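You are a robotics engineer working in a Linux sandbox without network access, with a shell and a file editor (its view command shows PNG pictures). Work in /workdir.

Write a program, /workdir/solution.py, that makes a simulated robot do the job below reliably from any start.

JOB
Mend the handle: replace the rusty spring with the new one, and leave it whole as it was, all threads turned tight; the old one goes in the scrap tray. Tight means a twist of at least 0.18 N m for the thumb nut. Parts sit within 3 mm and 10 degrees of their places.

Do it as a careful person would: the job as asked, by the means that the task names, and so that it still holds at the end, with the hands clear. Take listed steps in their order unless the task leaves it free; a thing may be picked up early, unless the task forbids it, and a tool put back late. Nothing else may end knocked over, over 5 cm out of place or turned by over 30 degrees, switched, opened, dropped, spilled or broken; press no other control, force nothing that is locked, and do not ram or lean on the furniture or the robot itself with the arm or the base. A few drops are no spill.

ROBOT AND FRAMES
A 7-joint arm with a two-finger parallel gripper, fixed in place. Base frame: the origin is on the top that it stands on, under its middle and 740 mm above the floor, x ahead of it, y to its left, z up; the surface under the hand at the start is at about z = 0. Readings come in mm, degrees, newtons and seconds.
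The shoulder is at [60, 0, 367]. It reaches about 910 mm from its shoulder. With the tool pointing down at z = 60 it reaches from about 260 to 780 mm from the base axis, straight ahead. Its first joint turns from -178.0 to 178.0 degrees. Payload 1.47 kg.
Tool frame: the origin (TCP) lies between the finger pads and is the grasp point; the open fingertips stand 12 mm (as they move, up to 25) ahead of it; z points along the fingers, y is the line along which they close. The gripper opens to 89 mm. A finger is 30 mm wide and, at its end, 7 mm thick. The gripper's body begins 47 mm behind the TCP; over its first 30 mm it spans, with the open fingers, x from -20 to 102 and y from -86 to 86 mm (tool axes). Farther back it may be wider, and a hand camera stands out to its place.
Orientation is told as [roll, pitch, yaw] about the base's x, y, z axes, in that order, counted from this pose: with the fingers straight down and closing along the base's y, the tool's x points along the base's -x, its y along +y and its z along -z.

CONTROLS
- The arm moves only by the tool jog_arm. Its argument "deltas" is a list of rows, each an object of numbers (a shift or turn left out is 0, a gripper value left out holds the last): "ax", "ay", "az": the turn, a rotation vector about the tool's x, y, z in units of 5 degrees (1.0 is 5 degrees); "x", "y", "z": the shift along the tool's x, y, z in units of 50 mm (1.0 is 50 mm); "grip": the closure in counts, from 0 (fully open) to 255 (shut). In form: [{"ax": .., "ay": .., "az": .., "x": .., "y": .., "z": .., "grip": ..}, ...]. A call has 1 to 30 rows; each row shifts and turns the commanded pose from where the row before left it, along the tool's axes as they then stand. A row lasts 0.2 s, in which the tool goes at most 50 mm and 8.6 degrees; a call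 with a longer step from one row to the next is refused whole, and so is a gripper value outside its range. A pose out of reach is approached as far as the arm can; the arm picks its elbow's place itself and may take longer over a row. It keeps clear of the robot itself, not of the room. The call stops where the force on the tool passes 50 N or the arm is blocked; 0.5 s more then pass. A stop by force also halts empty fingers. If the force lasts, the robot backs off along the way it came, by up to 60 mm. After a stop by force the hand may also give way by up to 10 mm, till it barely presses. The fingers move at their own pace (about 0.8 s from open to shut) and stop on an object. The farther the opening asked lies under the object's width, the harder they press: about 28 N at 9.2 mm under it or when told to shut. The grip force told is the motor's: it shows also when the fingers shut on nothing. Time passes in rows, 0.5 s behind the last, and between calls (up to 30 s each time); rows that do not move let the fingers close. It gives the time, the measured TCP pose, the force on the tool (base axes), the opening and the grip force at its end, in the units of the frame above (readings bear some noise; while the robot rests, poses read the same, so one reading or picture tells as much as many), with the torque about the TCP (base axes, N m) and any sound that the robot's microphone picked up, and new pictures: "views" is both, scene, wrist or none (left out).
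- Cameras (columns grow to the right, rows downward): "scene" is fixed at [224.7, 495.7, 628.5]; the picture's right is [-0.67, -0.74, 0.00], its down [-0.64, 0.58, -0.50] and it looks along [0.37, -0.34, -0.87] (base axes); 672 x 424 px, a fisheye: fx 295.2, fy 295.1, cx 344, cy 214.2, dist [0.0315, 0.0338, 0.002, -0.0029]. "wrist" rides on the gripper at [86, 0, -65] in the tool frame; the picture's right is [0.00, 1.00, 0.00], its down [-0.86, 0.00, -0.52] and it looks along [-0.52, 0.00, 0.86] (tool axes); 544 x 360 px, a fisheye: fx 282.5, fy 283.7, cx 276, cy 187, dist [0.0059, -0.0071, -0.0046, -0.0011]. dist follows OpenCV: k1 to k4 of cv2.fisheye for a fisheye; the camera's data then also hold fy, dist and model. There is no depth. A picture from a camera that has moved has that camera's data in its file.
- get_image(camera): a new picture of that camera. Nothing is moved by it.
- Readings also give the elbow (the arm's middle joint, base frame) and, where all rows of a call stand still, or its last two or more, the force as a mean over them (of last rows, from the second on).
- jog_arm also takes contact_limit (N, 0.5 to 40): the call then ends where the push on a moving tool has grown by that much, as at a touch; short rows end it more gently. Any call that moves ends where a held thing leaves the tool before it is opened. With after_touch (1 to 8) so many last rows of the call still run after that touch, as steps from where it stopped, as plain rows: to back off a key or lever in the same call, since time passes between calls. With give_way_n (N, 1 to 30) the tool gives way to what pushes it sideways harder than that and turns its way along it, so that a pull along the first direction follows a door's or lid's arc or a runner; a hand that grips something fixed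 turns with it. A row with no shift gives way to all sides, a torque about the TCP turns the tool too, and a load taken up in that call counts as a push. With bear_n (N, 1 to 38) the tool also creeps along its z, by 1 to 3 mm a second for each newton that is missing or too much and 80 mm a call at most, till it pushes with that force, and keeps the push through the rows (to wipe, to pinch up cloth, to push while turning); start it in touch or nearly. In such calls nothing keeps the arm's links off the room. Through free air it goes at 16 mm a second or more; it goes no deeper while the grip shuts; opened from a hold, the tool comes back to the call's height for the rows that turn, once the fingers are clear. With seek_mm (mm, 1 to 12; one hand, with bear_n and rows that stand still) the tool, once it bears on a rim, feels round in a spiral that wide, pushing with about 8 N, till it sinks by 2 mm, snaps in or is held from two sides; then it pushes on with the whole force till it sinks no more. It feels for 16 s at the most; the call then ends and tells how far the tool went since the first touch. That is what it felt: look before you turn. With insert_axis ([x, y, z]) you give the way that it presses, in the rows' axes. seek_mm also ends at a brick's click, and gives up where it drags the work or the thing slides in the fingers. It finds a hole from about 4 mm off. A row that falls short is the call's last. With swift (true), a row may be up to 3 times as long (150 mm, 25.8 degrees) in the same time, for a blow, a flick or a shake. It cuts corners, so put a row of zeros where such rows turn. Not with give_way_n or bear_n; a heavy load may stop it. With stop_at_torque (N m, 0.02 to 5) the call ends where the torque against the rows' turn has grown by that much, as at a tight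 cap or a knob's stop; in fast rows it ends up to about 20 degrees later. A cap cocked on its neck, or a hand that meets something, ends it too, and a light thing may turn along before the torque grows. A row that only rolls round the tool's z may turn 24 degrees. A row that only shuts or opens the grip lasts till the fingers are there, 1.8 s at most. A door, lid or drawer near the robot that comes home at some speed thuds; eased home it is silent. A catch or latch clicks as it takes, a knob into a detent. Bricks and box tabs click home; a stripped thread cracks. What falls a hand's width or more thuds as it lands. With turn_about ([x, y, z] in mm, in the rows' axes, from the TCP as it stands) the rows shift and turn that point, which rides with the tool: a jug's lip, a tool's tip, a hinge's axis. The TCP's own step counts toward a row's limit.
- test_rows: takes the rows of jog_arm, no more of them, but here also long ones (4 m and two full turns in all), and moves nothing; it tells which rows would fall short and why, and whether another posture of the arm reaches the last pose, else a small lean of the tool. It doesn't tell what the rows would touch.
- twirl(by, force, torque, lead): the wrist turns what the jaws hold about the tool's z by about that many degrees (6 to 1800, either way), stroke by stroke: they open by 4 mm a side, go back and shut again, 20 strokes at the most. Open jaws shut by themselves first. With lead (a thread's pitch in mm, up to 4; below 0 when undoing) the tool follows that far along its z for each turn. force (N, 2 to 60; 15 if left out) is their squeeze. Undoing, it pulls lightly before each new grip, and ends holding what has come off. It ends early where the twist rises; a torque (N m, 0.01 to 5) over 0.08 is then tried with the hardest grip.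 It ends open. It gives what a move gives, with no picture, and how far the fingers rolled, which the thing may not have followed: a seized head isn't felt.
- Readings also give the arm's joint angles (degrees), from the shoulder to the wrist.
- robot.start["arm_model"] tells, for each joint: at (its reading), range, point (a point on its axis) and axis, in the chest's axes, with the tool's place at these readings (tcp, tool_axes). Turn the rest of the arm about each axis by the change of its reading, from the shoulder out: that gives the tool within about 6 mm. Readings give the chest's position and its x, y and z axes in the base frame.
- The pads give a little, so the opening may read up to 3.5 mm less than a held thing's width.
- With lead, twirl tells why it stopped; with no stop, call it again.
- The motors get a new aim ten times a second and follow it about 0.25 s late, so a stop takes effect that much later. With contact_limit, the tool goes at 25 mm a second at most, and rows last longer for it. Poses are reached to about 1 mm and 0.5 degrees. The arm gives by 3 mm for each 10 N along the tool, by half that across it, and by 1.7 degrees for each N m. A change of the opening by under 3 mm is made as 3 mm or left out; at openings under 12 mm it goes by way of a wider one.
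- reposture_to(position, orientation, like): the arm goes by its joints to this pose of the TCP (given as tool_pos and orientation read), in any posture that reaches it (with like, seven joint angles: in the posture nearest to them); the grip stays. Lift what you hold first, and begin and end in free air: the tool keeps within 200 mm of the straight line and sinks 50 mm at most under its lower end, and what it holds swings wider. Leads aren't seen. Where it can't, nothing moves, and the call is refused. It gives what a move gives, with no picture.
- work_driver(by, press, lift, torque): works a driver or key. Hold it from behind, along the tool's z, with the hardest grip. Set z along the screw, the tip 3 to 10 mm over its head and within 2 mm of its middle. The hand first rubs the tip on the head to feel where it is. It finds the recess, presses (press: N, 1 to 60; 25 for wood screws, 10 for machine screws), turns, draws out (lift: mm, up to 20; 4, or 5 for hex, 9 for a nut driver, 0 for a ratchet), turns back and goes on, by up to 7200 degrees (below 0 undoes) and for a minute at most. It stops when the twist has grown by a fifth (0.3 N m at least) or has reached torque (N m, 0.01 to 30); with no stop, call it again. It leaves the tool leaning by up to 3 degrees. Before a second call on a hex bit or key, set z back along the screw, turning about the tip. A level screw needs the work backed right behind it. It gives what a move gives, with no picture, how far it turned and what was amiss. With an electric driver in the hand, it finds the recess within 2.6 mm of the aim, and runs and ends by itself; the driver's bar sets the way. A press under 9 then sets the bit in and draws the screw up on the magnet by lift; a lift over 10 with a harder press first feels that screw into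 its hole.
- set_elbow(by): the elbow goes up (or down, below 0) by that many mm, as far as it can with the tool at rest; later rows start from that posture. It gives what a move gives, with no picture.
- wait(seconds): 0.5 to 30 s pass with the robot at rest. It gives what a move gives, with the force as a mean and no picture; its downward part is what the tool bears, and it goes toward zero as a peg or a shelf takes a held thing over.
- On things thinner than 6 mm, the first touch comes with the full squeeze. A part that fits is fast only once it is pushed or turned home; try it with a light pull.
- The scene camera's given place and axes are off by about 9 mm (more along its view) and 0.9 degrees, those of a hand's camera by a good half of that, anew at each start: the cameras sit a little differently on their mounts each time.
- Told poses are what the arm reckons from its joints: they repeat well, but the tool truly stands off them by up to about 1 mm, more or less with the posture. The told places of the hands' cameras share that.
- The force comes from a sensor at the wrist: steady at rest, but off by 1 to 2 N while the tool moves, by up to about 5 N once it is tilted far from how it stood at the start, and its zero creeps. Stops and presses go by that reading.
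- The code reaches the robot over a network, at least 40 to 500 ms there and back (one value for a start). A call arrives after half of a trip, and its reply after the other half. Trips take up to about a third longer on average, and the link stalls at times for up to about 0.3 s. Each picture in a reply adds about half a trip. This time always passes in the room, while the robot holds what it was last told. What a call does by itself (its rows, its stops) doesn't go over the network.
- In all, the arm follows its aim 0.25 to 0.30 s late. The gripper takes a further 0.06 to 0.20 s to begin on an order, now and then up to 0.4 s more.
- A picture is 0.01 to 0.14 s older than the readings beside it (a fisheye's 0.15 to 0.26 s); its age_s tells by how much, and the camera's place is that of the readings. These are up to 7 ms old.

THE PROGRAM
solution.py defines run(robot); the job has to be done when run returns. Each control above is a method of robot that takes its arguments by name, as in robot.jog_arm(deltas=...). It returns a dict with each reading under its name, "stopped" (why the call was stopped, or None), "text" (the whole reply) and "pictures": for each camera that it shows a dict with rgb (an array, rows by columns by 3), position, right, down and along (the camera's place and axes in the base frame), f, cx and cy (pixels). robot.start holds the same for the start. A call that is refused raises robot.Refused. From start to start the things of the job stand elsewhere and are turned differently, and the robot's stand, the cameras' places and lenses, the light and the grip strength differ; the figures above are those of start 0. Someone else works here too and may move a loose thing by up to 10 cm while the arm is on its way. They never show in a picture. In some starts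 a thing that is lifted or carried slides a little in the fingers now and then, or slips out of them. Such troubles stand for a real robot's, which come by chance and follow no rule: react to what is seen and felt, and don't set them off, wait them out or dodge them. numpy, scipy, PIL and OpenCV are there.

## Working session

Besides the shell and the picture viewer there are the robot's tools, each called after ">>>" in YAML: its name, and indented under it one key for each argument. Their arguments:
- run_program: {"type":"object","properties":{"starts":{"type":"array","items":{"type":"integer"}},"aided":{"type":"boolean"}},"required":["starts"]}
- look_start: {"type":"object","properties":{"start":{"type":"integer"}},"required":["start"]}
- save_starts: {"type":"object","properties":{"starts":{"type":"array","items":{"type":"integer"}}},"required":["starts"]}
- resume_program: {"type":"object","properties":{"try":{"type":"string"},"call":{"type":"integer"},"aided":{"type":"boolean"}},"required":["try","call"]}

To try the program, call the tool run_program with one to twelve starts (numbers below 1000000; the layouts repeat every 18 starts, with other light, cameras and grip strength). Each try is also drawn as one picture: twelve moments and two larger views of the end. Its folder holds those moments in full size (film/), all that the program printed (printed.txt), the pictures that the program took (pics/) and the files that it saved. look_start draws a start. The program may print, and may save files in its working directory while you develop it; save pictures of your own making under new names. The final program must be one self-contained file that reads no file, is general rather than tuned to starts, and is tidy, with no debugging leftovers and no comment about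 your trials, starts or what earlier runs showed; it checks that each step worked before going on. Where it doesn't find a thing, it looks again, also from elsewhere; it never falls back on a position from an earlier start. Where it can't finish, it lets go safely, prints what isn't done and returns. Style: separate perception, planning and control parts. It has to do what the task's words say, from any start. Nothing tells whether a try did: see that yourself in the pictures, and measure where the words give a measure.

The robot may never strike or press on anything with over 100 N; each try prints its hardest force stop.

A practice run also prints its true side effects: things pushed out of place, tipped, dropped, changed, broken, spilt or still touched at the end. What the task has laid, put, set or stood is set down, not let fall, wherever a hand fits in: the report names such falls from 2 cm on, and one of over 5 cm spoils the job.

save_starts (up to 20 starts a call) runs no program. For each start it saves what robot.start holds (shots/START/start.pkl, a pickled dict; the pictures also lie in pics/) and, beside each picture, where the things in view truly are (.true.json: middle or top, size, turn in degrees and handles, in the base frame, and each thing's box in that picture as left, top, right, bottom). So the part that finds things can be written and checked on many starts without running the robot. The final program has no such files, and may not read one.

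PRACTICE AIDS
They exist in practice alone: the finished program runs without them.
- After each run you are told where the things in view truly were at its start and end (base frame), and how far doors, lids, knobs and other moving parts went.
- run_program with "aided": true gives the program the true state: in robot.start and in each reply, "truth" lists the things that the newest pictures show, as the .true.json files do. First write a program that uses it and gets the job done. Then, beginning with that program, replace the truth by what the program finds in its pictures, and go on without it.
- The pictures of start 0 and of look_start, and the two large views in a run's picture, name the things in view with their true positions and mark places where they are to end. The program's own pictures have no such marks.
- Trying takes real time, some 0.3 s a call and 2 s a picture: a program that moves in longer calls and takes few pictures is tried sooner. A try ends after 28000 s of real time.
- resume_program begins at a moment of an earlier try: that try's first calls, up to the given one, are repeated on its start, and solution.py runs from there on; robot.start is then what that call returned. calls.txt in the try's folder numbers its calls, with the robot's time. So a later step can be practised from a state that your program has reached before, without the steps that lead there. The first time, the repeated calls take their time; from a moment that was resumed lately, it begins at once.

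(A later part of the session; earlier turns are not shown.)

```bash
cd /workdir; wc -l src/*.py; cat src/a_model.py
```

```text
  209 src/a_model.py
  388 src/b_perception.py
  357 src/c_planning.py
  133 src/d_control.py
  503 src/e_job.py
 1590 total
"""Mend the handle: put the new spring in place of the rusty one and build the handle up again.

Sections: geometry, perception (wrist camera only), planning, control, and the job itself.
Lengths are in mm, angles in degrees. The hand frame is the tool frame turned so that its z points
up when the fingers point down. The handle frame stands on the table under the spindle, with x
along the bridge plate and y toward the tab of the latch tongue.
"""
import contextlib
import itertools
from collections import namedtuple

import cv2
import numpy as np
from scipy import ndimage
from scipy.optimize import least_squares
from scipy.spatial.transform import Rotation

# ======================================================================================== geometry

UP = np.array([0.0, 0.0, 1.0])
TOOL_FROM_HAND = np.diag([-1.0, 1.0, -1.0])
SHOULDER = np.array([60.0, 0.0, 367.0])
CAMERA_IN_HAND = np.array([-86.0, 0.0, 65.0])


def wrap(angle):
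    return (angle + 180.0) % 360.0 - 180.0


def unit(v):
    return v / (np.linalg.norm(v, axis=-1, keepdims=True) + 1e-9)


def compass(angle):
    """Level unit vector(s) at this angle from the x axis."""
    a = np.radians(angle)
    return np.stack([np.cos(a), np.sin(a), np.zeros_like(a)], -1)


def bearing(v):
    return np.degrees(np.arctan2(v[..., 1], v[..., 0]))


def apart(a, b):
    """Distance as seen from above."""
    return np.linalg.norm((np.asarray(a) - np.asarray(b))[..., :2], axis=-1)


def turned(yaw, pitch=0.0, roll=0.0):
    return Rotation.from_euler('xyz', [roll, pitch, yaw], degrees=True).as_matrix()


class Frame:
    """A rigid pose. Calling it takes points from this frame into its parent."""

    def __init__(self, pos=(0.0, 0.0, 0.0), rot=None):
        self.pos = np.array(pos, float)
        self.rot = np.eye(3) if rot is None else np.array(rot, float)

    def __call__(self, points):
        return np.asarray(points, float) @ self.rot.T + self.pos

    def __matmul__(self, other):
        return Frame(self(other.pos), self.rot @ other.rot)

    def local(self, points):
        return (np.asarray(points, float) - self.pos) @ self.rot

    def inverse(self):
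        return Frame(-self.pos @ self.rot, self.rot.T)

    def shifted(self, by):
        return Frame(self.pos + by, self.rot)

    def at_height(self, z):
        return Frame([self.pos[0], self.pos[1], z], self.rot)

    def levelled(self):
        return Frame(self.pos, turned(self.yaw))

    @property
    def angles(self):
        """Yaw, pitch and roll."""
        return Rotation.from_matrix(self.rot).as_euler('xyz', degrees=True)[::-1]

    @property
    def yaw(self):
        return float(bearing(self.rot[:, 0]))

    @property
    def tilt(self):
        return float(np.degrees(np.arccos(np.clip(self.rot[2, 2], -1, 1))))


def hand_frame(reply):
    roll, pitch, yaw = reply['orientation']
    return Frame(reply['tool_pos'], turned(yaw, pitch, roll))


def finger_length(gap):
    """How far the fingertips stand below the TCP at this opening."""
    return float(np.interp(gap, [0, 19, 30, 37, 44, 54, 70, 89], [24.2, 25.3, 25, 24.5, 23.8, 22.2, 18.6, 12.3]))


def disc(radius, x=0.0, y=0.0):
    return lambda p: np.hypot(p[..., 0] - x, p[..., 1] - y) - radius


def slab(length, width, corner, y=0.0):
    def distance(p):
        q = np.abs(p[..., :2] - [0.0, y]) - [length / 2 - corner, width / 2 - corner]
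        return np.linalg.norm(np.maximum(q, 0), axis=-1) + np.minimum(q.max(-1), 0) - corner
    return distance


Grip = namedtuple('Grip', 'width x y turn', defaults=(0, 0, 0))


class Part:
    """A prism whose frame lies in the middle of its height, perhaps with a round hub below it.

    solids and holes are signed distances that make up its outline. The first of its grips is the
    usual one, with which it fits into the handle; in it the fingertips reach `depth` below its
    middle. `turns` are the yaws that leave it looking the same (None for a round part). `wall` is
    how much of its side shows in its own colour.
    """

    def __init__(self, name, colour, height, grips, solids, holes=(), turns=None, wall=None, depth=None, hub=0.0):
        self.name, self.colour, self.height, self.hub = name, colour, height, hub
        self.grips, self.width, self.depth = grips, grips[0].width, depth or height / 2
        self.solids, self.holes, self.turns = solids, holes, turns
        self.round, self.wall = turns is None, wall or height
        self.rim, self.normals = self._trace()
        self.outer = np.abs(self.hull(self.rim)) < 0.1
        self.radius = float(np.linalg.norm(self.rim, axis=1).max())
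        self.stand = height / 2 + hub
        edge = self.rim[self.outer][::3]
        self.corners = np.vstack([edge + height / 2 * UP, edge - height / 2 * UP, hub * unit(edge) - self.stand * UP])

    def rest(self, rot):
        """The height of its middle above a level support when it is turned like this."""
        return float(-(self.corners @ rot[2]).min())

    def hull(self, p):
        return np.min([s(p) for s in self.solids], 0)

    def distance(self, p):
        return np.max([self.hull(p)] + [-h(p) for h in self.holes], 0)

    def _trace(self):
        """About 90 points on the outline, with their outward normals."""
        axis = np.arange(-70, 70, 0.2)
        grid = np.stack([*np.meshgrid(axis, axis), np.zeros((len(axis),) * 2)], -1)
        inside = (self.distance(grid) < 0).astype(np.uint8)
        cells = np.vstack(cv2.findContours(inside, cv2.RETR_LIST, cv2.CHAIN_APPROX_NONE)[-2])[:, 0]
        p = grid[cells[:, 1], cells[:, 0]][::len(cells) // 90]
        n = unit(np.stack([self.distance(p + d) - self.distance(p - d) for d in 0.05 * np.eye(3)], -1))
        return p - n * self.distance(p)[:, None], n


NUT = Part('thumb nut', 'brass', 9, [Grip(26)], [disc(13)], [disc(3.1)], wall=8.5, depth=8, hub=6)
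BRIDGE = Part('bridge plate', 'grey', 4, [Grip(26, x) for x in (0, -22, 22, -44, 44)], [slab(102, 26, 5)],
              [disc(6.3), disc(3.5, 36), disc(3.5, -36)], turns=(0, 180), wall=0.5)
TONGUE = Part('latch tongue', 'brass', 4,
              [Grip(56, 0, 10), *(Grip(36, 0, 0, turn) for turn in (90, 70, 110)), Grip(16, 0, 35, 90)],
              [disc(18), slab(16, 38, 3, 19)], [slab(9, 9, 0.3)], turns=(0,), wall=3)
NEW_SPRING = Part('new spring', 'grey', 16, [Grip(24)], [disc(11.7)], [disc(8.4)], wall=13, depth=5)
OLD_SPRING = Part('rusty spring', 'red', 16, [Grip(24)], [disc(11.7)], [disc(8.4)], wall=13, depth=5)
TRAY = Part('scrap tray', 'red', 24, [Grip(90)], [slab(110, 90, 8)], turns=(0, 180))
TRAY_FLOOR = 4.0

# Where the parts sit, in the handle frame.
SPRING_SEAT = Frame([0, 0, 77])
TONGUE_SEAT = Frame([0, 0, 87])
BRIDGE_SEAT = Frame([0, 0, 92])
NUT_SEATS = (Frame([36, 0, 104.5]), Frame([-36, 0, 104.5]))
THREAD_PITCH, THREAD_LENGTH = 1.0, 6.2


def handle_between(nut, other_nut):
    return Frame((nut + other_nut) / 2, turned(bearing(nut - other_nut))).at_height(0)


Box = namedtuple('Box', 'frame half')


def box(frame, x0, x1, y0, y1, z0, z1):
    low, high = np.array([x0, y0, z0], float), np.array([x1, y1, z1], float)
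    return Box(frame @ Frame((low + high) / 2), (high - low) / 2)


def fixture_boxes(handle):
    """The fixed body of the handle, the jig that holds it and the peg board beside it."""
    return [box(handle, *limits) for limits in (
        (-104, 104, -41, 41, 0, 8), (-101, -85, -38, -22, 8, 15), (85, 101, 22, 38, 8, 15),
        (-90, -52, -22, 22, 8, 55), (52, 90, -22, 22, 8, 55), (-75, 75, -22, 22, 55, 61),
        (-88, -64, -12, 12, 55, 73), (64, 88, -12, 12, 55, 73), (-8, 8, -100, 8, 22, 45),
        (-15, 15, -15, 15, 61, 69), (-5, 5, -5, 5, 69, 99), (-41.5, -30.5, -5.5, 5.5, 61, 106),
        (30.5, 41.5, -5.5, 5.5, 61, 106), (150, 210, -70, -10, 0, 8), (172, 188, -48, -32, 8, 22))]


def part_box(part, pose):
    low, high = part.rim.min(0), part.rim.max(0)
    if pose.tilt > 15:
        r = np.hypot(part.radius, part.height / 2)
        return box(Frame(pose.pos), -r, r, -r, r, -r, r)
    return box(pose.levelled(), low[0], high[0], low[1], high[1], -part.stand, part.height / 2)
```

```bash
cd /workdir; cat src/b_perception.py
```

```text
# ====================================================================================== perception

WOOD_TINT = (0.16, 0.22)


def read_pixels(image, pixels):
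    """Bilinear samples of an image at pixel positions of any shape; zero outside."""
    flat = np.asarray(pixels, np.float32).reshape(-1, 2)
    padded = np.zeros((-(-len(flat) // 1024), 1024, 2), np.float32)
    padded.reshape(-1, 2)[:len(flat)] = flat
    out = cv2.remap(image, padded, None, cv2.INTER_LINEAR)
    return out.reshape(-1, *image.shape[2:])[:len(flat)].reshape(pixels.shape[:-1] + image.shape[2:])


def level_grid(frame, xs, ys, z):
    x, y = np.meshgrid(xs, ys)
    return frame(np.stack([x, y, np.full(x.shape, float(z))], -1))


class View:
    """A wrist picture: its fisheye model, and what each pixel shows, judged against the table's wood."""

    def __init__(self, reply, mount):
        picture = reply['pictures']['wrist']
        u, _, vt = np.linalg.svd(np.array([picture['right'], picture['down'], picture['along']], float).T)
        self.hand = hand_frame(reply)
        self.told = Frame(self.hand(CAMERA_IN_HAND), u @ vt)
        self.focal = np.array([picture['f'], picture['fy']])
        self.middle = np.array([picture['cx'], picture['cy']])
        self.dist = np.array(picture['dist'])
        self.mount(mount)
        self.valid = self._clear_of_fingers(picture['rgb'].shape[:2], reply['finger_gap'])
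        self._classify(picture['rgb'])

    def mount(self, error):
        """Apply the camera's mounting error: a shift and a rotation vector in its own axes."""
        self.camera = self.told @ Frame(error[:3], Rotation.from_rotvec(np.radians(error[3:])).as_matrix())

    def _bend(self, t):
        k, t2 = self.dist.astype(t.dtype), t * t
        return t * (1 + t2 * (k[0] + t2 * (k[1] + t2 * (k[2] + t2 * k[3]))))

    def project(self, points):
        q = self.camera.local(points).astype(np.float32)
        r = np.hypot(q[..., 0], q[..., 1]) + 1e-6
        scale = self._bend(np.minimum(np.arctan2(r, q[..., 2]), 1.5)) / r
        return self.middle + self.focal * (q[..., :2] * scale[..., None])

    def on_level(self, pixels, z):
        q = (pixels - self.middle) / self.focal
        bent = np.linalg.norm(q, axis=-1, keepdims=True) + 1e-9
        t = bent.copy()
        for _ in range(5):
            t += bent - self._bend(t)
        rays = np.concatenate([q * np.sin(t) / bent, np.cos(t)], -1) @ self.camera.rot.T
        return self.camera.pos - rays * ((self.camera.pos[2] - z) / rays[:, 2])[:, None]

    def _clear_of_fingers(self, shape, gap):
        mask = np.zeros(shape, np.uint8)
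        cv2.circle(mask, (shape[1] // 2, shape[0] // 2), 290, 1, -1)
        mask[:2] = mask[-2:] = mask[:, :2] = mask[:, -2:] = 0
        tip = -finger_length(gap) - 2
        for side in (-1, 1):
            for section in (((0, tip), (13, tip), (0, 15), (18, 15)), ((0, 8), (30, 8), (0, 45), (60, 45))):
                corners = [(x, side * (gap / 2 + y), z) for x in (-15, 15) for y, z in section]
                outline = cv2.convexHull(np.round(self.project(self.hand(corners))).astype(np.int32))
                cv2.fillConvexPoly(mask, outline, 0)
        return mask.astype(np.float32)

    def _classify(self, rgb):
        log = np.log(cv2.GaussianBlur(rgb.astype(np.float32), (0, 0), 0.7) + 6)
        colour = np.dstack([log[..., 0] - log[..., 1], log[..., 1] - log[..., 2], log.mean(2)])
        samples = colour[::3, ::3][self.valid[::3, ::3] > 0]
        wood = np.array([*WOOD_TINT, np.median(samples[:, 2])], np.float32)
        for _ in range(6):
            alike = samples[np.linalg.norm(samples[:, :2] - wood[:2], axis=1) < 0.1]
            if len(alike) > 200:
                wood = np.median(alike, 0)
        warm, yellow, light = np.moveaxis(colour - wood, -1, 0)
        self.light = np.ascontiguousarray(light)
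        self.colour = np.dstack([warm, yellow, 0.4 * light])
        golden = np.exp(light) * (2 - np.exp(warm + WOOD_TINT[0]) - np.exp(-yellow - WOOD_TINT[1]))
        self.kinds = {name: np.clip(value, 0, 1) for name, value in dict(
            brass=np.maximum((yellow - np.abs(warm) - 0.1) / 0.2, (golden - 0.17) / 0.12),
            grey=(-warm - yellow - 0.07) / 0.17,
            red=(warm - np.maximum(yellow, 0) - 0.1) / 0.15).items()}
        self.kinds['wood'] = np.clip(1 - sum(self.kinds.values()), 0, 1) * np.clip((light + 1.1) / 0.3, 0, 1)
        self.kinds['paper'] = self.kinds['grey'] * np.clip((light + 0.1) / 0.2, 0, 1)

    def sees(self, points, blockers=()):
        """1 where a point lies in the picture and behind none of the boxes, else 0."""
        seen = read_pixels(self.valid, self.project(points)) > 0.99
        for b in blockers:
            start = b.frame.local(self.camera.pos)
            along = 1 / (b.frame.local(points) - start + 1e-6)
            t0, t1 = (-b.half - start) * along, (b.half - start) * along
            seen &= np.minimum(t0, t1).max(-1) > np.minimum(np.maximum(t0, t1).min(-1), 0.995)
        return seen.astype(np.float32)

    def kind(self, name, points):
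        return read_pixels(self.kinds[name], self.project(points))


def match_table_grain(views, centre, reach):
    """Rows of (view, other view, pixel, other pixel, height) where two views show the same spot of the table."""
    axis, half = np.arange(-330.0, 330.0), 18
    grid = level_grid(Frame([centre[0], centre[1], 0]), axis, axis, 0)
    grains, usable = [], []
    for view in views:
        pixels = view.project(grid)
        light = read_pixels(view.light, pixels)
        grains.append(cv2.GaussianBlur(light, (0, 0), 1.2) - cv2.GaussianBlur(light, (0, 0), 6))
        wood = cv2.GaussianBlur(read_pixels(view.kinds['wood'] * view.valid, pixels), (0, 0), 4) > 0.55
        wood &= apart(grid, view.camera.pos) < 1.25 * view.camera.pos[2]
        usable.append(cv2.erode(wood.astype(np.uint8), np.ones((2 * half + 7,) * 2), borderValue=0))
    matches = []
    for i, grain in enumerate(grains):
        spots = cv2.goodFeaturesToTrack(grain, 70, 0.01, half, mask=usable[i], blockSize=13)
        for x, y in [] if spots is None else spots.reshape(-1, 2).astype(int):
            wide = half + reach
            if min(x, y) < wide or max(x, y) >= len(axis) - wide:
                continue
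            patch = grain[y - half:y + half + 1, x - half:x + half + 1]
            for j, other in enumerate(grains):
                if j != i and usable[j][y, x]:
                    shift = patch_shift(patch, other[y - wide:y + wide + 1, x - wide:x + wide + 1])
                    if shift is not None:
                        matches.append([i, j, *views[i].project(grid[y, x]),
                                        *views[j].project(grid[y, x] + [*shift, 0]), 0.0])
    return np.array(matches).reshape(-1, 7)


def patch_shift(patch, window):
    """Sub-pixel offset of a patch from the middle of a window, or None without a clear match."""
    fit = cv2.matchTemplate(window, patch, cv2.TM_CCOEFF_NORMED)
    _, best, _, (x, y) = cv2.minMaxLoc(fit)
    if best < 0.6 or min(x, y) == 0 or max(x, y) == len(fit) - 1:
        return None
    n = fit[y - 1:y + 2, x - 1:x + 2]
    slope = np.array([n[1, 2] - n[1, 0], n[2, 1] - n[0, 1]]) / 2
    mixed = (n[2, 2] + n[0, 0] - n[0, 2] - n[2, 0]) / 4
    curve = np.array([[n[1, 2] + n[1, 0] - 2 * best, mixed], [mixed, n[2, 1] + n[0, 1] - 2 * best]])
    if np.linalg.eigvalsh(curve)[1] > -0.01:
        return None
    return np.array([x, y]) - len(fit) // 2 - np.linalg.solve(curve, slope)


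def match_nuts(views, handle):
    """Rows like those of match_table_grain for the middles of the two nuts."""
    matches = []
    for nut in (handle @ seat for seat in NUT_SEATS):
        fits = [(i, fit_pose(NUT, [view], nut, (1.5, 1.5, 0, 0, 0, 0))) for i, view in enumerate(views)
                if view.sees(nut(NUT.rim[NUT.outer])).mean() > 0.75]
        pixels = [(i, views[i].project(fit.pose.pos)) for i, fit in fits if fit.score > 0.55]
        matches += [[i, j, *a, *b, nut.pos[2]] for (i, a), (j, b) in itertools.permutations(pixels, 2)]
    return np.array(matches).reshape(-1, 7)


def adjust_mount(views, matches, error, tolerance):
    """The mounting error that makes the views agree on the matches, and which matches then agree."""
    expected = np.array([8.0, 8.0, 8.0, 1.0, 1.0, 1.0])

    def misfit(trial):
        ends = np.zeros((2, len(matches), 3))
        for i, view in enumerate(views):
            view.mount(trial)
            for k in (0, 1):
                rows = matches[:, k] == i
                ends[k, rows] = view.on_level(matches[rows, 2 + 2 * k:4 + 2 * k], matches[rows, 6])
        return np.r_[(ends[0] - ends[1])[:, :2].ravel(), trial / expected]

    error = least_squares(misfit, error, loss='cauchy', f_scale=tolerance, x_scale=expected).x
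    return error, matches[np.linalg.norm(misfit(error)[:-6].reshape(-1, 2), axis=1) < 1.5]


def calibrate_mount(views, centre):
    """The mounting error by the table's grain, from coarse to fine, and the matches that bear it out."""
    error = np.zeros(6)
    for view in views:
        view.mount(error)
    for reach, tolerances in ((26, (4, 1)), (5, (0.7,)), (3, (0.7,))):
        matches = match_table_grain(views, centre, reach)
        for tolerance in tolerances:
            error, agreeing = adjust_mount(views, matches, error, tolerance)
    return error, agreeing


def peaks(score, spacing, count, floor):
    """Indices of the highest local maxima of a map."""
    cells = np.argwhere((score == ndimage.maximum_filter(score, spacing)) & (score > floor))
    return [tuple(c) for c in sorted(cells, key=lambda c: -score[tuple(c)])[:count]]


def shape_response(part, share, seen, cell, yaw=0.0):
    """For each cell of a top view: share of the part's colour inside its outline less that around it."""
    n = int((part.radius + 8) / cell)
    axis = np.arange(-n, n + 1) * cell
    distance = part.hull(level_grid(Frame(rot=turned(-yaw)), axis, axis, 0))
    means = []
    for zone in (distance < -0.5, (distance > 2) & (distance < 7)):
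        kernel = zone.astype(np.float32) / zone.sum()
        total, weight = (cv2.filter2D(m, -1, kernel, borderType=cv2.BORDER_CONSTANT) for m in (share * seen, seen))
        means.append(total / np.maximum(weight, 0.6))
    return means[0] - means[1]


def spot_handle(view):
    """A rough handle frame from the two nuts, the tab and the jig around them, or None."""
    cell, top = 2.0, NUT_SEATS[0].pos[2] + NUT.height / 2
    axis = np.arange(-450, 450, cell)
    grid = level_grid(Frame([*view.hand.pos[:2], 0]), axis, axis, top - 4)
    response = shape_response(NUT, view.kind('brass', grid), view.sees(grid), cell)
    nuts = [(grid[c], response[c]) for c in peaks(response, 11, 25, 0.35)]
    clues = (('brass', [(x, y, 89) for x in (-3, 0, 3) for y in (27, 31, 34)]),
             ('grey', [(x, y, 58) for x in (-80, -70, 70, 80) for y in (-10, 0, 10)]),
             ('wood', [(x, y, 0) for x in range(-140, 141, 40) for y in (-120, -80)]))
    best, found = 0.0, None
    for (a, score_a), (b, score_b) in itertools.permutations(nuts, 2):
        if abs(apart(a, b) - apart(NUT_SEATS[0].pos, NUT_SEATS[1].pos)) > 8:
            continue
        handle = handle_between(a, b)
        shares = []
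        for name, points in clues:
            seen = view.sees(handle(points))
            shares.append((view.kind(name, handle(points)) * seen).sum() / max(seen.sum(), 3))
        score = min(score_a, score_b) * np.prod(shares)
        if min(shares) > 0.4 and score > best:
            best, found = score, handle
    return found


def outline_evidence(part, view, positions, rotations, band, blockers):
    """How well a picture bears out the part's outline in each of many poses.

    The picture is compared `band` mm to either side of the edges that the camera would see: those
    of the near face, of the far face, and the flanks of a round part. Returns the summed evidence,
    the number of edge points in sight, and the number there would be with nothing in the way.
    """
    count, k = len(positions), len(part.rim)
    eye = np.einsum('nji,nj->ni', rotations, view.camera.pos - positions)[:, None]
    face = np.sign(eye[..., 2:]) * UP
    facing = np.sum(part.normals * (eye - part.rim), -1) > 0
    deep, along = part.height > 6, np.cross(UP, part.normals)
    groups = [(part.rim + face * part.height / 2, along, part.normals + 0.2 * face, ~facing | deep, ~facing & (part.outer | (not deep))),
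              (part.rim + face * (part.height / 2 - part.wall), along, part.normals - 0.2 * face, facing & (part.outer | (not deep)), facing)]
    if part.round:
        flank = unit(np.cross(UP, eye)) * np.tile([1, -1], 6)[:, None]
        levels = np.repeat(np.linspace(-0.4, 0.4, 6), 2)[:, None] * part.height * UP
        shown = np.broadcast_to(np.abs(unit(eye)[..., 2]) < 0.85, (count, 12))
        groups.append((flank * part.radius + levels, UP, flank, shown, shown))
    points, along, outward, used, against_ground = (
        np.concatenate([np.broadcast_to(g[i], g[0].shape[:3 if i < 3 else 2]) for g in groups], 1) for i in range(5))
    across = unit(np.cross(along, points - eye))
    across *= band * np.sign(np.sum(across * outward, -1, keepdims=True))
    to_base = rotations.transpose(0, 2, 1)
    inside, outside = (view.project(p @ to_base + positions[:, None]) for p in (points - across, points + across))
    step = read_pixels(view.colour, inside) - read_pixels(view.colour, outside)
    contrast = np.linalg.norm(step, axis=-1)
    own = read_pixels(view.kinds[part.colour], inside)
    evidence = contrast / (contrast + 0.15) * (0.4 + 0.6 * own)
    evidence += 0.3 * against_ground * (own - read_pixels(view.kinds[part.colour], outside))
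    if part.round:
        bore = np.flatnonzero(~part.outer)
        evidence[:, bore] = 1.3 * own[:, bore] * step[:, bore, 2] / (np.abs(step[:, bore, 2]) + 0.15)
    weight = used * view.sees(points[0] @ to_base[0] + positions[0], blockers)
    return (evidence * weight).sum(1), weight.sum(1), used.sum(1)


Sighting = namedtuple('Sighting', 'pose score')


def fit_pose(part, views, guess, spread, blockers=(), rounds=10):
    """Refine a pose by the cross-entropy method.

    spread is the doubt about the guess: along x, y, z and about x, y, z; zero holds a value fixed.
    """
    random, spread = np.random.default_rng(0), np.array(spread, float)

    def judge(steps, band):
        moves = steps * spread
        rotations = Rotation.from_rotvec(np.radians(moves[:, 3:])).as_matrix() @ guess.rot
        positions = guess.pos + moves[:, :3]
        evidence, seen, possible = np.sum(
            [outline_evidence(part, v, positions, rotations, band, blockers) for v in views], 0)
        return evidence / np.maximum(seen, 0.4 * possible), positions, rotations

    mean, scatter = np.zeros(6), np.eye(6)
    finest = min(np.linalg.norm(v.camera.pos - guess.pos) / v.focal[0] for v in views) * 1.3
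    for _ in range(rounds):
        steps = np.vstack([mean, random.multivariate_normal(mean, scatter, 110)])
        band = np.clip(0.6 * np.max(np.sqrt(np.diag(scatter)[:3]) * spread[:3]), finest, 1.5 if part.colour == 'grey' and part.round else 3)
        score = judge(steps, band)[0] - 0.004 * np.sum(steps ** 2 * (spread > 0), 1)
        best = steps[np.argsort(-score)[:14]]
        scatter = 0.3 * scatter + 0.7 * np.cov(best.T)
        mean = best.mean(0)
    score, positions, rotations = judge(mean[None], max(finest, 0.9))
    return Sighting(Frame(positions[0], rotations[0]), float(score[0]))


def top_view(views, grid, share, blockers=()):
    """share(view) at each point of a grid, averaged over the views that see it, and where any does."""
    total, weight = np.zeros((2,) + grid.shape[:-1], np.float32)
    for view in views:
        seen = view.sees(grid, blockers)
        total += seen * share(view)
        weight += seen
    return total / np.maximum(weight, 1), np.minimum(weight, 1)


def part_guesses(part, views, supports, blockers, allowed):
    """Rough poses at which the views show something like the part lying on one of the supports."""
    cell, guesses = (3.0 if part is TRAY else 1.5), []
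    coiled = part in (NEW_SPRING, OLD_SPRING)
    yaws = [0] if part.round else np.arange(0, 360 / len(part.turns), 15)

    def share(view):
        colour = view.kind(part.colour, grid)
        if not coiled:
            return colour
        wire = cv2.morphologyEx(read_pixels(view.light, view.project(grid)), cv2.MORPH_TOPHAT, np.ones((5, 5)))
        return colour * np.clip(wire / 0.4, 0, 1)

    for support in supports:
        xs, ys = (np.arange(-h - part.radius - 10, h + part.radius + 10, cell) for h in support.half[:2])
        grid = level_grid(support.frame, xs, ys, support.half[2] + part.stand + part.height / 2 - 1)
        shares, seen = top_view(views, grid, share, blockers)
        responses = np.array([shape_response(part, shares, seen, cell, yaw) for yaw in yaws])
        best = responses.max(0) * allowed(grid)
        for c in peaks(best, 11, 6, 0.08 if coiled else 0.25):
            yaw = support.frame.yaw + yaws[responses[:, c[0], c[1]].argmax()]
            guesses.append((best[c], Frame(grid[c] - UP * (part.height / 2 - 1), turned(yaw))))
    return [pose for _, pose in sorted(guesses, key=lambda g: -g[0])[:6]]


def fit_any_pose(part, views, guess, blockers):
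    """The best fit near a guess, be the part level, leaning or, if it is round, on its side."""
    level, spin = guess.levelled(), 0 if part.round else 7
    starts = [(guess, (3, 3, 3, 6, 6, 7)), (level, (4, 4, 4, 8, 8, spin))]
    leans = [turned(yaw, 25) @ turned(-yaw) for yaw in range(0, 360, 90)]
    starts += [(Frame(guess.pos, lean @ level.rot), (3, 3, 3, 10, 10, spin)) for lean in leans]
    if part.round:
        starts += [(Frame(guess.pos + 3 * UP, turned(yaw, 90)), (3, 3, 3, 6, 6, 15)) for yaw in range(0, 180, 30)]
    rough = max((fit_pose(part, views, pose, spread, blockers, 6) for pose, spread in starts), key=lambda s: s.score)
    return fit_pose(part, views, rough.pose, (1.5, 1.5, 1.5, 5, 5, 5), blockers)


def resting_pose(part, pose, expected):
    """Tidy a fitted pose by the ways in which the part can lie, and settle which end of it is up."""
    if not part.round:
        rot = turned(pose.yaw) if pose.tilt < 5 else pose.rot
    else:
        axis = pose.rot[:, 2] * np.sign(pose.rot[2, 2])
        if axis[2] < 0.5 and axis @ expected.rot[:, 2] < 0:
            axis = -axis
        tilt = np.degrees(np.arccos(np.clip(axis[2], -1, 1)))
        tilt = next((stable for stable in (0, 90) if abs(tilt - stable) < 11), tilt)
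        hub_up = tilt == 0 and part.hub and pose.pos[2] < part.stand - part.hub / 2
        rot = turned(bearing(axis), 180 if hub_up else tilt)
    on_table = abs(pose.pos[2] - part.rest(rot)) < 2.5
    return Frame(pose.pos, rot).at_height(part.rest(rot) if on_table else pose.pos[2])


def measure_handle(views, rough):
    """The handle frame from its two nuts, or None where the views don't bear them out."""
    nuts = [fit_pose(NUT, views, rough @ seat, (5, 5, 1.5, 0, 0, 0), rounds=14) for seat in NUT_SEATS]
    a, b = (nut.pose.pos for nut in nuts)
    if min(nut.score for nut in nuts) < 0.5 or abs(apart(a, b) - apart(*(s.pos for s in NUT_SEATS))) > 3:
        return None
    return handle_between(a, b)


TableMap = namedtuple('TableMap', 'axis room leaflet_foot')


def map_table(views, handle):
    """In the handle frame: each spot's distance to anything but bare table, and for each x the y
    at which a standing leaflet begins."""
    cell = 4.0
    axis = np.arange(-400, 401, cell)
    grid, jig = level_grid(handle, axis, axis, 0), fixture_boxes(handle)
    wood, seen = top_view(views, grid, lambda v: v.kind('wood', grid), jig)
    paper, _ = top_view(views, grid, lambda v: v.kind('paper', grid), jig)
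    room = ndimage.distance_transform_edt((cv2.medianBlur(wood, 3) > 0.6) & (seen > 0)) * cell
    sheet = ndimage.binary_opening((wood < 0.3) & (cv2.blur(paper, (5, 5)) > 0.3) & (axis[:, None] > 50), np.ones((9, 9)))
    foot = np.where(sheet.any(0), axis[sheet.argmax(0)] - cell, 2000.0)
    return TableMap(axis, room, ndimage.minimum_filter1d(foot, 19))
```

```bash
cd /workdir; cat src/c_planning.py
```

```text
# ======================================================================================== planning

TRAVEL_HEIGHTS = (150, 190, 240, 320)
HOVER = 45.0
LEAN_RANGE = (-28.0, 58.0)
LEAFLET_SLOPE, LEAFLET_HEIGHT = 1.9, 270.0
ROBOT_COLUMN = box(Frame(), -40, 160, -100, 100, 0, 450)
ROBOT_PLINTH = box(Frame(), -180, 180, -175, 175, 0, 55)


class Item:
    """One loose thing: its part, its seat if it has one, and its last known pose (None if lost or held)."""

    def __init__(self, part, seat=None, pose=None):
        self.part, self.seat, self.pose = part, seat, pose

    def at(self, place, distance=4.0):
        return self.pose is not None and np.linalg.norm(self.pose.pos - place.pos) < distance and self.pose.tilt < 12

    def stands_on_table(self):
        return self.pose is not None and self.pose.tilt < 1 and abs(self.pose.pos[2] - self.part.stand) < 1


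class Site:
    """What is known to stand on the table."""

    def __init__(self, handle, table):
        self.handle, self.table = handle, table
        self.fixture = fixture_boxes(handle)
        beside_robot = [(x, y, 0) for x in range(-120, 151, 30) for y in (-150, 150)]
        self.robot = [ROBOT_COLUMN] + [ROBOT_PLINTH] * bool(np.mean(self.room(beside_robot) > 20) < 0.15)
        self.nuts = [Item(NUT, handle @ seat, handle @ seat) for seat in NUT_SEATS]
        self.bridge = Item(BRIDGE, handle @ BRIDGE_SEAT, handle @ BRIDGE_SEAT)
        self.tongue = Item(TONGUE, handle @ TONGUE_SEAT, handle @ TONGUE_SEAT)
        self.old_spring = Item(OLD_SPRING, handle @ SPRING_SEAT, handle @ SPRING_SEAT)
        self.new_spring = Item(NEW_SPRING, handle @ SPRING_SEAT)
        self.tray = Item(TRAY)
        self.items = [*self.nuts, self.bridge, self.tongue, self.old_spring, self.new_spring, self.tray]

    def others(self, *without):
        return [item for item in self.items if item.pose is not None and item not in without]

    def boxes(self, *without):
        boxes = [*self.fixture, *self.robot]
        for item in self.others(*without):
            if item is self.tray:
                base, (x, y) = item.pose.at_height(0), TRAY.rim.max(0)[:2]
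                boxes += [box(base, -x, x, -y, y, 0, TRAY_FLOOR)]
                boxes += [box(base, -x, x, at - 2, at + 2, 0, TRAY.height) for at in (2 - y, y - 2)]
                boxes += [box(base, at - 2, at + 2, -y, y, 0, TRAY.height) for at in (2 - x, x - 2)]
            else:
                boxes.append(part_box(item.part, item.pose))
        return boxes

    def blockers(self):
        """The bulky boxes that can hide something."""
        return [b for b in self.fixture if b.frame.pos[2] > 20 and b.half.max() > 15]

    def supports(self):
        """The level faces on which a loose part can lie."""
        return [box(self.handle, -330, 330, -330, 230, -1, 0), box(self.handle, -104, 104, -41, 41, 0, 8),
                box(self.handle, -88, 88, -22, 22, 55, 61), box(self.handle, -51, 51, -18, 38, 85, 94)]

    def room(self, points):
        """Distance to the nearest spot that the survey did not show as bare table."""
        cells = np.clip(np.searchsorted(self.table.axis, self.handle.local(points)[..., :2]), 0, len(self.table.axis) - 1)
        return self.table.room[cells[..., 1], cells[..., 0]]

    def before_leaflet(self, points):
        p = self.handle.local(points)
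        face = np.interp(p[..., 0], self.table.axis, self.table.leaflet_foot) + p[..., 2] / LEAFLET_SLOPE
        return np.maximum(0.88 * (face - p[..., 1]), p[..., 2] - LEAFLET_HEIGHT)

    def clearance(self, hands, shape, *without):
        """Least distance from the hand to anything else, for each of several hand poses.

        Heights are known better than places, so a gap above something counts four times.
        """
        points = np.array([hand(shape[:, :3]) for hand in hands])
        radii, middle = shape[:, 3], points.mean((0, 1))
        least = np.minimum(4 * (points[..., 2] - radii), self.before_leaflet(points) - radii)
        extent = apart(points, middle).max() + radii.max() + 30
        for b in self.boxes(*without):
            if apart(b.frame.pos, middle) < extent + np.hypot(*b.half[:2]):
                p = b.frame.local(points)
                beside = np.linalg.norm(np.maximum(np.abs(p[..., :2]) - b.half[:2], 0), axis=-1)
                least = np.minimum(least, np.maximum(beside - radii, 4 * (p[..., 2] - b.half[2] - radii)))
        return least.min(1)

    def in_tray(self, pose):
        return self.tray.pose is not None and TRAY.hull(self.tray.pose.local(pose.pos)) < -5 and pose.pos[2] < 22

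    def work_yaw(self):
        """Of the two headings along the handle, the one that keeps the camera away from the robot."""
        return min((self.handle.yaw, self.handle.yaw + 180), key=lambda yaw: abs(wrap(yaw - easy_yaw(self.handle.pos))))


def hand_shape(gap, closed=None):
    """Spheres (x, y, z, radius) in the hand frame that cover the hand while it shuts from gap to closed."""
    spheres = []
    for opening, side, x in itertools.product({gap, closed or gap}, (-1, 1), (-15, -5, 5, 15)):
        tip = -finger_length(opening)
        section = ((0, tip), (7, tip), (12, tip + 5), (15, tip + 20), (0, 0), (28, 12), (38, 30), (42, 47), (0, 47))
        spheres += [(x, side * (opening / 2 + y), z, 0) for y, z in section]
    spheres += [(0, y, 68, 21) for y in (-50, -25, 0, 25, 50)] + [(x, 0, 68, 20) for x in (-30, -58, -86)]
    spheres += [(0, y, z, 42) for y in (-26, 26) for z in (115, 165)] + [(35, 0, 132, 34)]
    spheres += [(0, 0, z, 62) for z in (215, 275)]
    return np.array(spheres, float)


def easy_yaw(pos):
    """The heading at which the last joint is in the middle of its range: the camera points outward."""
    return float(bearing(pos - SHOULDER)) + 180


def strain(hand):
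    """Near 0 for an easy arm posture, over 2 for an awkward one, infinite for one to keep out of."""
    upper_arm, forearm, forearm_offset = 297.7, 351.2, 12.8
    flange, down = hand([0, 0, 247]) - SHOULDER, -hand.rot[:, 2]
    outward = compass(bearing(flange))
    wrist = flange - 76 * unit(outward - down * (outward @ down))
    span, twist = np.linalg.norm(wrist), abs(wrap(hand.yaw - easy_yaw(hand.pos)))
    if twist > 160 or not 140 < span < 635:
        return np.inf
    corner = np.arccos((forearm ** 2 + span ** 2 - upper_arm ** 2) / (2 * forearm * span))
    bend = np.degrees(np.arcsin(wrist[2] / span) - corner - np.arctan2(down[2], down @ outward)) - forearm_offset
    return (twist / 130) ** 4 + max(0, 230 - span) / 40 + max(0, span - 560) / 30 + max(0, 15 - bend) / 15


def backed_off(hand, distance=HOVER):
    return hand @ Frame(distance * UP)


def outward_of(pos, radius):
    """The same point, pushed away from the robot if it is nearer than radius."""
    return pos + compass(bearing(pos - SHOULDER)) * max(0.0, radius - apart(pos, SHOULDER))


def search_poses(start):
    """High poses, fanning out from where the arm stands, that between them show all the table in reach."""
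    for turn in (0, 35, -35, 70, -70, 105, -105, 140, -140):
        azimuth = bearing(start.pos - SHOULDER) + turn
        if abs(azimuth) < 125:
            for pitch in (24, 4):
                yield Frame(SHOULDER + 340 * compass(azimuth), turned(azimuth + 180, pitch)).at_height(420)


def survey_poses(handle):
    """Looks at the handle and the table around it from all sides."""
    for turn, shift, height in ((0, 0, 260), (-70, 0, 205), (-135, 0, 205), (-35, 110, 225),
                                (35, -110, 225), (70, 0, 205), (135, 0, 205)):
        pos = outward_of(handle([shift, 0, height]), 300)
        yield Frame(pos, turned(easy_yaw(pos) + turn))


def handle_poses(handle, yaw, turns, height):
    return [Frame(handle.pos, turned(yaw + turn)).at_height(height) for turn in turns]


def close_poses(site, pos):
    """Three looks down at a spot, from the side on which the jig hides least of it."""
    local = site.handle.local(pos)
    toward_jig = site.handle([np.clip(local[0], -75, 75), 0, 0]) - pos
    above = outward_of(np.array([pos[0], pos[1], TRAVEL_HEIGHTS[0]]), 250)
    middle = np.clip(wrap(bearing(toward_jig) - easy_yaw(above)), -95, 95) if 8 < np.hypot(*toward_jig[:2]) < 80 else 0
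    for turn in (-55, 0, 55):
        hands = [Frame(above, turned(easy_yaw(above) + middle + turn)).at_height(z) for z in TRAVEL_HEIGHTS]
        yield next((h for h, gap in zip(hands, site.clearance(hands, hand_shape(89))) if gap > 15), hands[-1])


def route(site, start, goal, shape):
    """Waypoints from start to goal: straight if that is clear, else up, across and down."""
    def clear(a, b):
        first, last = a.angles, b.angles
        for hand, angles in ((a, first), (b, last)):
            angles[0] = easy_yaw(hand.pos) + wrap(angles[0] - easy_yaw(hand.pos))
        hands = [Frame(a.pos + t * (b.pos - a.pos), turned(*(first + t * (last - first)))) for t in np.linspace(0, 1, 14)]
        return site.clearance(hands, shape).min() > 12

    if clear(start, goal):
        return [goal]
    for height in TRAVEL_HEIGHTS:
        up, over = (hand.at_height(max(height, hand.pos[2])) for hand in (start, goal))
        if clear(up, over):
            break
    return [hand for hand, end in ((up, start), (over, goal)) if hand.pos[2] > end.pos[2] + 2] + [goal]


Grasp = namedtuple('Grasp', 'hand width gap')


def grip_frame(part, grip):
    """The hand in the part's frame."""
    return Frame([grip.x, grip.y, finger_length(grip.width) - part.depth], turned(grip.turn))


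def usual_grip(part):
    return grip_frame(part, part.grips[0])


def held_squarely(part, held):
    """Whether a part lies in the hand much as in the usual grip."""
    off = held.pos - usual_grip(part).inverse().pos
    askew = 0 if part.round else abs(wrap(2 * held.yaw)) / 2
    return held.tilt < 6 and askew < 10 and abs(off[0]) < 3 and abs(off[2]) < 3


def seated_hand(site, part, seat, held):
    """The hand pose that has a part, held at `held` in the hand frame, lie in its seat."""
    if part.round:
        rot = turned(site.work_yaw())
        return Frame(seat.pos - rot @ held.pos, rot)
    return min((seat @ Frame(rot=turned(turn)) @ held.inverse() for turn in part.turns), key=strain)


def hand_for_seat(site, item):
    """The easiest hand pose that grips an item in its seat."""
    holds = [(usual_grip(item.part) @ Frame(rot=turned(turn))).inverse() for turn in (0, 180)]
    return min((seated_hand(site, item.part, item.seat, held) for held in holds), key=strain)


def best_rest(part, held_rot):
    """The hand's lean that sets a held round part down as near to upright as it can, and how it then lies.

    A quarter turn is all that the hand can give at a time, so the part may come to lie on its
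    side (90 or -90) or upside down (180).
    """
    in_hand = np.degrees(np.arctan2(held_rot[0, 2], held_rot[2, 2]))
    uprights, tips_at = ((0,), 12) if part.hub else ((0, 180), 22)
    for lie in (*uprights, 90, -90, 180):
        lean = wrap(lie - in_hand)
        if abs(lean - np.clip(lean, *LEAN_RANGE)) < tips_at:
            break
    return float(np.clip(lean, *LEAN_RANGE)), 0 if lie in uprights else lie


def flat_grasps(site, item):
    """(cost, hand pose, width) for each way to grip a plate; it costs to stray from the usual grip."""
    for (rank, grip), turn in itertools.product(enumerate(item.part.grips), (0, 180)):
        hand = grip_frame(item.part, grip) @ Frame(rot=turned(turn))
        at_seat = strain(seated_hand(site, item.part, item.seat, hand.inverse()))
        yield (5 + rank / 4 if rank else min(at_seat, 5)), item.pose @ hand, grip.width


def round_grasps(item):
    """The same for a round part. It costs most to take it so that it can't be set down upright."""
    part, pose, length = item.part, item.pose, finger_length(item.part.width)
    for spin in range(0, 360, 15):
        across = pose.rot @ compass(spin)
        if abs(across[2]) > 0.5:
            continue
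        up = unit(UP - across * across[2])
        upright = np.column_stack([np.cross(across, up), across, up])
        along_axis = np.degrees(np.arctan2(*(pose.rot[:, 2] @ upright)[::2]))
        for lean in {0, -12, 12, -25, 25, LEAN_RANGE[1], round(along_axis) * (abs(along_axis) < 28)}:
            rot = upright @ turned(0, lean)
            held_rot = rot.T @ pose.rot
            cost = abs(best_rest(part, held_rot)[1]) / 15
            if lean == LEAN_RANGE[1]:
                yield cost + 3, Frame(pose.pos + rot @ [-12, 0, length - 2.5], rot), part.width
                continue
            askew = np.degrees(np.arccos(min(1, abs(held_rot[2, 2]))))
            for x, higher in itertools.product((0, -9, 9), (0, 2.5, 6)):
                odd = askew > 5 or x or higher > 4
                hand = Frame(pose.pos + rot @ [x, 0, length - part.depth + higher], rot)
                yield cost + bool(odd) + abs(lean) / 25 + abs(x) / 20 + higher / 6, hand, part.width


def plan_grasp(site, item, *without):
    """The easiest grasp that keeps clear of everything else, or None."""
    part, best, least = item.part, None, np.inf
    options = [(cost, strain(hand), hand, width) for cost, hand, width in
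               (round_grasps(item) if part.round else flat_grasps(site, item))]
    options = sorted(((cost + awkward, hand, width) for cost, awkward, hand, width in options if awkward < 7),
                     key=lambda option: option[0])
    size = 60 if part.round else 1
    for spare, first in itertools.product((16, 9), range(0, len(options), size)):
        batch = options[first:first + size]
        lowest, _, width = batch[0]
        if lowest > least:
            continue
        sweeps = [backed_off(hand, d) for _, hand, _ in batch for d in (0 if part.round else 3.5, 20, HOVER)]
        gaps = site.clearance(sweeps, hand_shape(width + spare, width), item, *without).reshape(-1, 3).min(1)
        for (cost, hand, _), gap in zip(batch, gaps):
            cost += (spare < 16) + max(0, 9 - gap) / 3
            if gap > 2 and cost < least:
                best, least = Grasp(hand, width, width + spare), cost
    return best


def item_in_the_way(site, item):
    """A loose neighbour that can be taken away to make room for gripping an item, or None."""
    for other in site.others(item, site.tray):
        loose = not other.at(other.seat, 9) and not site.in_tray(other.pose)
        if loose and apart(other.pose.pos, item.pose.pos) < 130:
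            if plan_grasp(site, item, other) and plan_grasp(site, other):
                return other
    return None


def way_out(site, item):
    """The least level shift that takes a part out from under anything that overhangs it."""
    part, pos = item.part, item.pose.pos
    over = [b for b in site.boxes(item) if b.frame.pos[2] - b.half[2] > pos[2] + part.height / 2]
    for distance, angle in itertools.product(range(0, 30, 3), range(0, 360, 45)):
        shift = distance * compass(site.handle.yaw + angle)
        rim = item.pose(part.rim[part.outer]) + shift
        if all((np.abs(b.frame.local(rim))[:, :2] - b.half[:2]).max(1).min() > 4 for b in over):
            return shift
    return np.zeros(3)


def plan_set_down(site, part, held, gap, spots, height, *without):
    """The hand pose that sets a held part down at the best of several (spot, cost) pairs, or None.

    A part that won't come to stand upright is left with room for the leaning grip that turns it on.
    """
    lean, lie = best_rest(part, held.rot) if part.round else (0.0, 0)
    yaw = site.work_yaw() if part.round else seated_hand(site, part, site.handle, held).yaw
    options = []
    for (spot, cost), turn in itertools.product(spots, (0, 45, -45, 90, -90, 135, -135, 180)):
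        rot = turned(yaw + turn, lean)
        level = rot if part.round else rot @ turned(held.yaw) @ held.rot.T
        middle = np.array([spot[0], spot[1], height + part.rest(level @ held.rot)])
        hands = [Frame(middle - level @ held.pos, level)]
        if lie and not height:
            hands.append(backed_off(Frame(middle + 14 * UP, turned(yaw + turn + 180 * (lie < 0), LEAN_RANGE[1])), 15))
        options.append((cost + sum(map(strain, hands)) + abs(turn) / 90, hands))
    shape = hand_shape(gap + 20)
    for cost, hands in sorted(options, key=lambda option: option[0]):
        sweeps = [backed_off(hand, d).shifted(8 * UP) for hand in hands for d in (4, 20, HOVER)]
        if cost < np.inf and site.clearance(sweeps, shape, *without).min() > 12:
            return hands[0]
    return None


def probing_offsets(step):
    """Level offsets on a six-sided net, from the middle outward."""
    rings = ((1, range(0, 360, 60)), (1.73, range(30, 360, 60)), (2, range(0, 360, 60)))
    return [np.zeros(3)] * 2 + [step * radius * compass(angle) for radius, angles in rings for angle in angles]


def free_spots(site, part, avoid):
    """(spot, cost) for spots of bare table with room for the part and the fingers; near and roomy is cheap."""
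    axis = np.arange(-300, 301, 20.0)
    spots = level_grid(site.handle, axis, axis, 0).reshape(-1, 3)
    spare = np.min([site.room(spots)] + [item.part.hull(item.pose.levelled().local(spots))
                                         for item in site.others()], 0) - part.radius
    free = spare > 30
    for b in [*site.fixture, *site.robot]:
        free &= (np.abs(b.frame.local(spots))[:, :2] - b.half[:2]).max(1) > part.radius + 35
    for spot in avoid:
        free &= apart(spots, spot) > 80
    costs = apart(spots, site.handle.pos) / 100 + (site.handle.local(spots)[:, 1] > 0) + np.maximum(55 - spare, 0) / 40
    return list(zip(spots[free], costs[free]))
```

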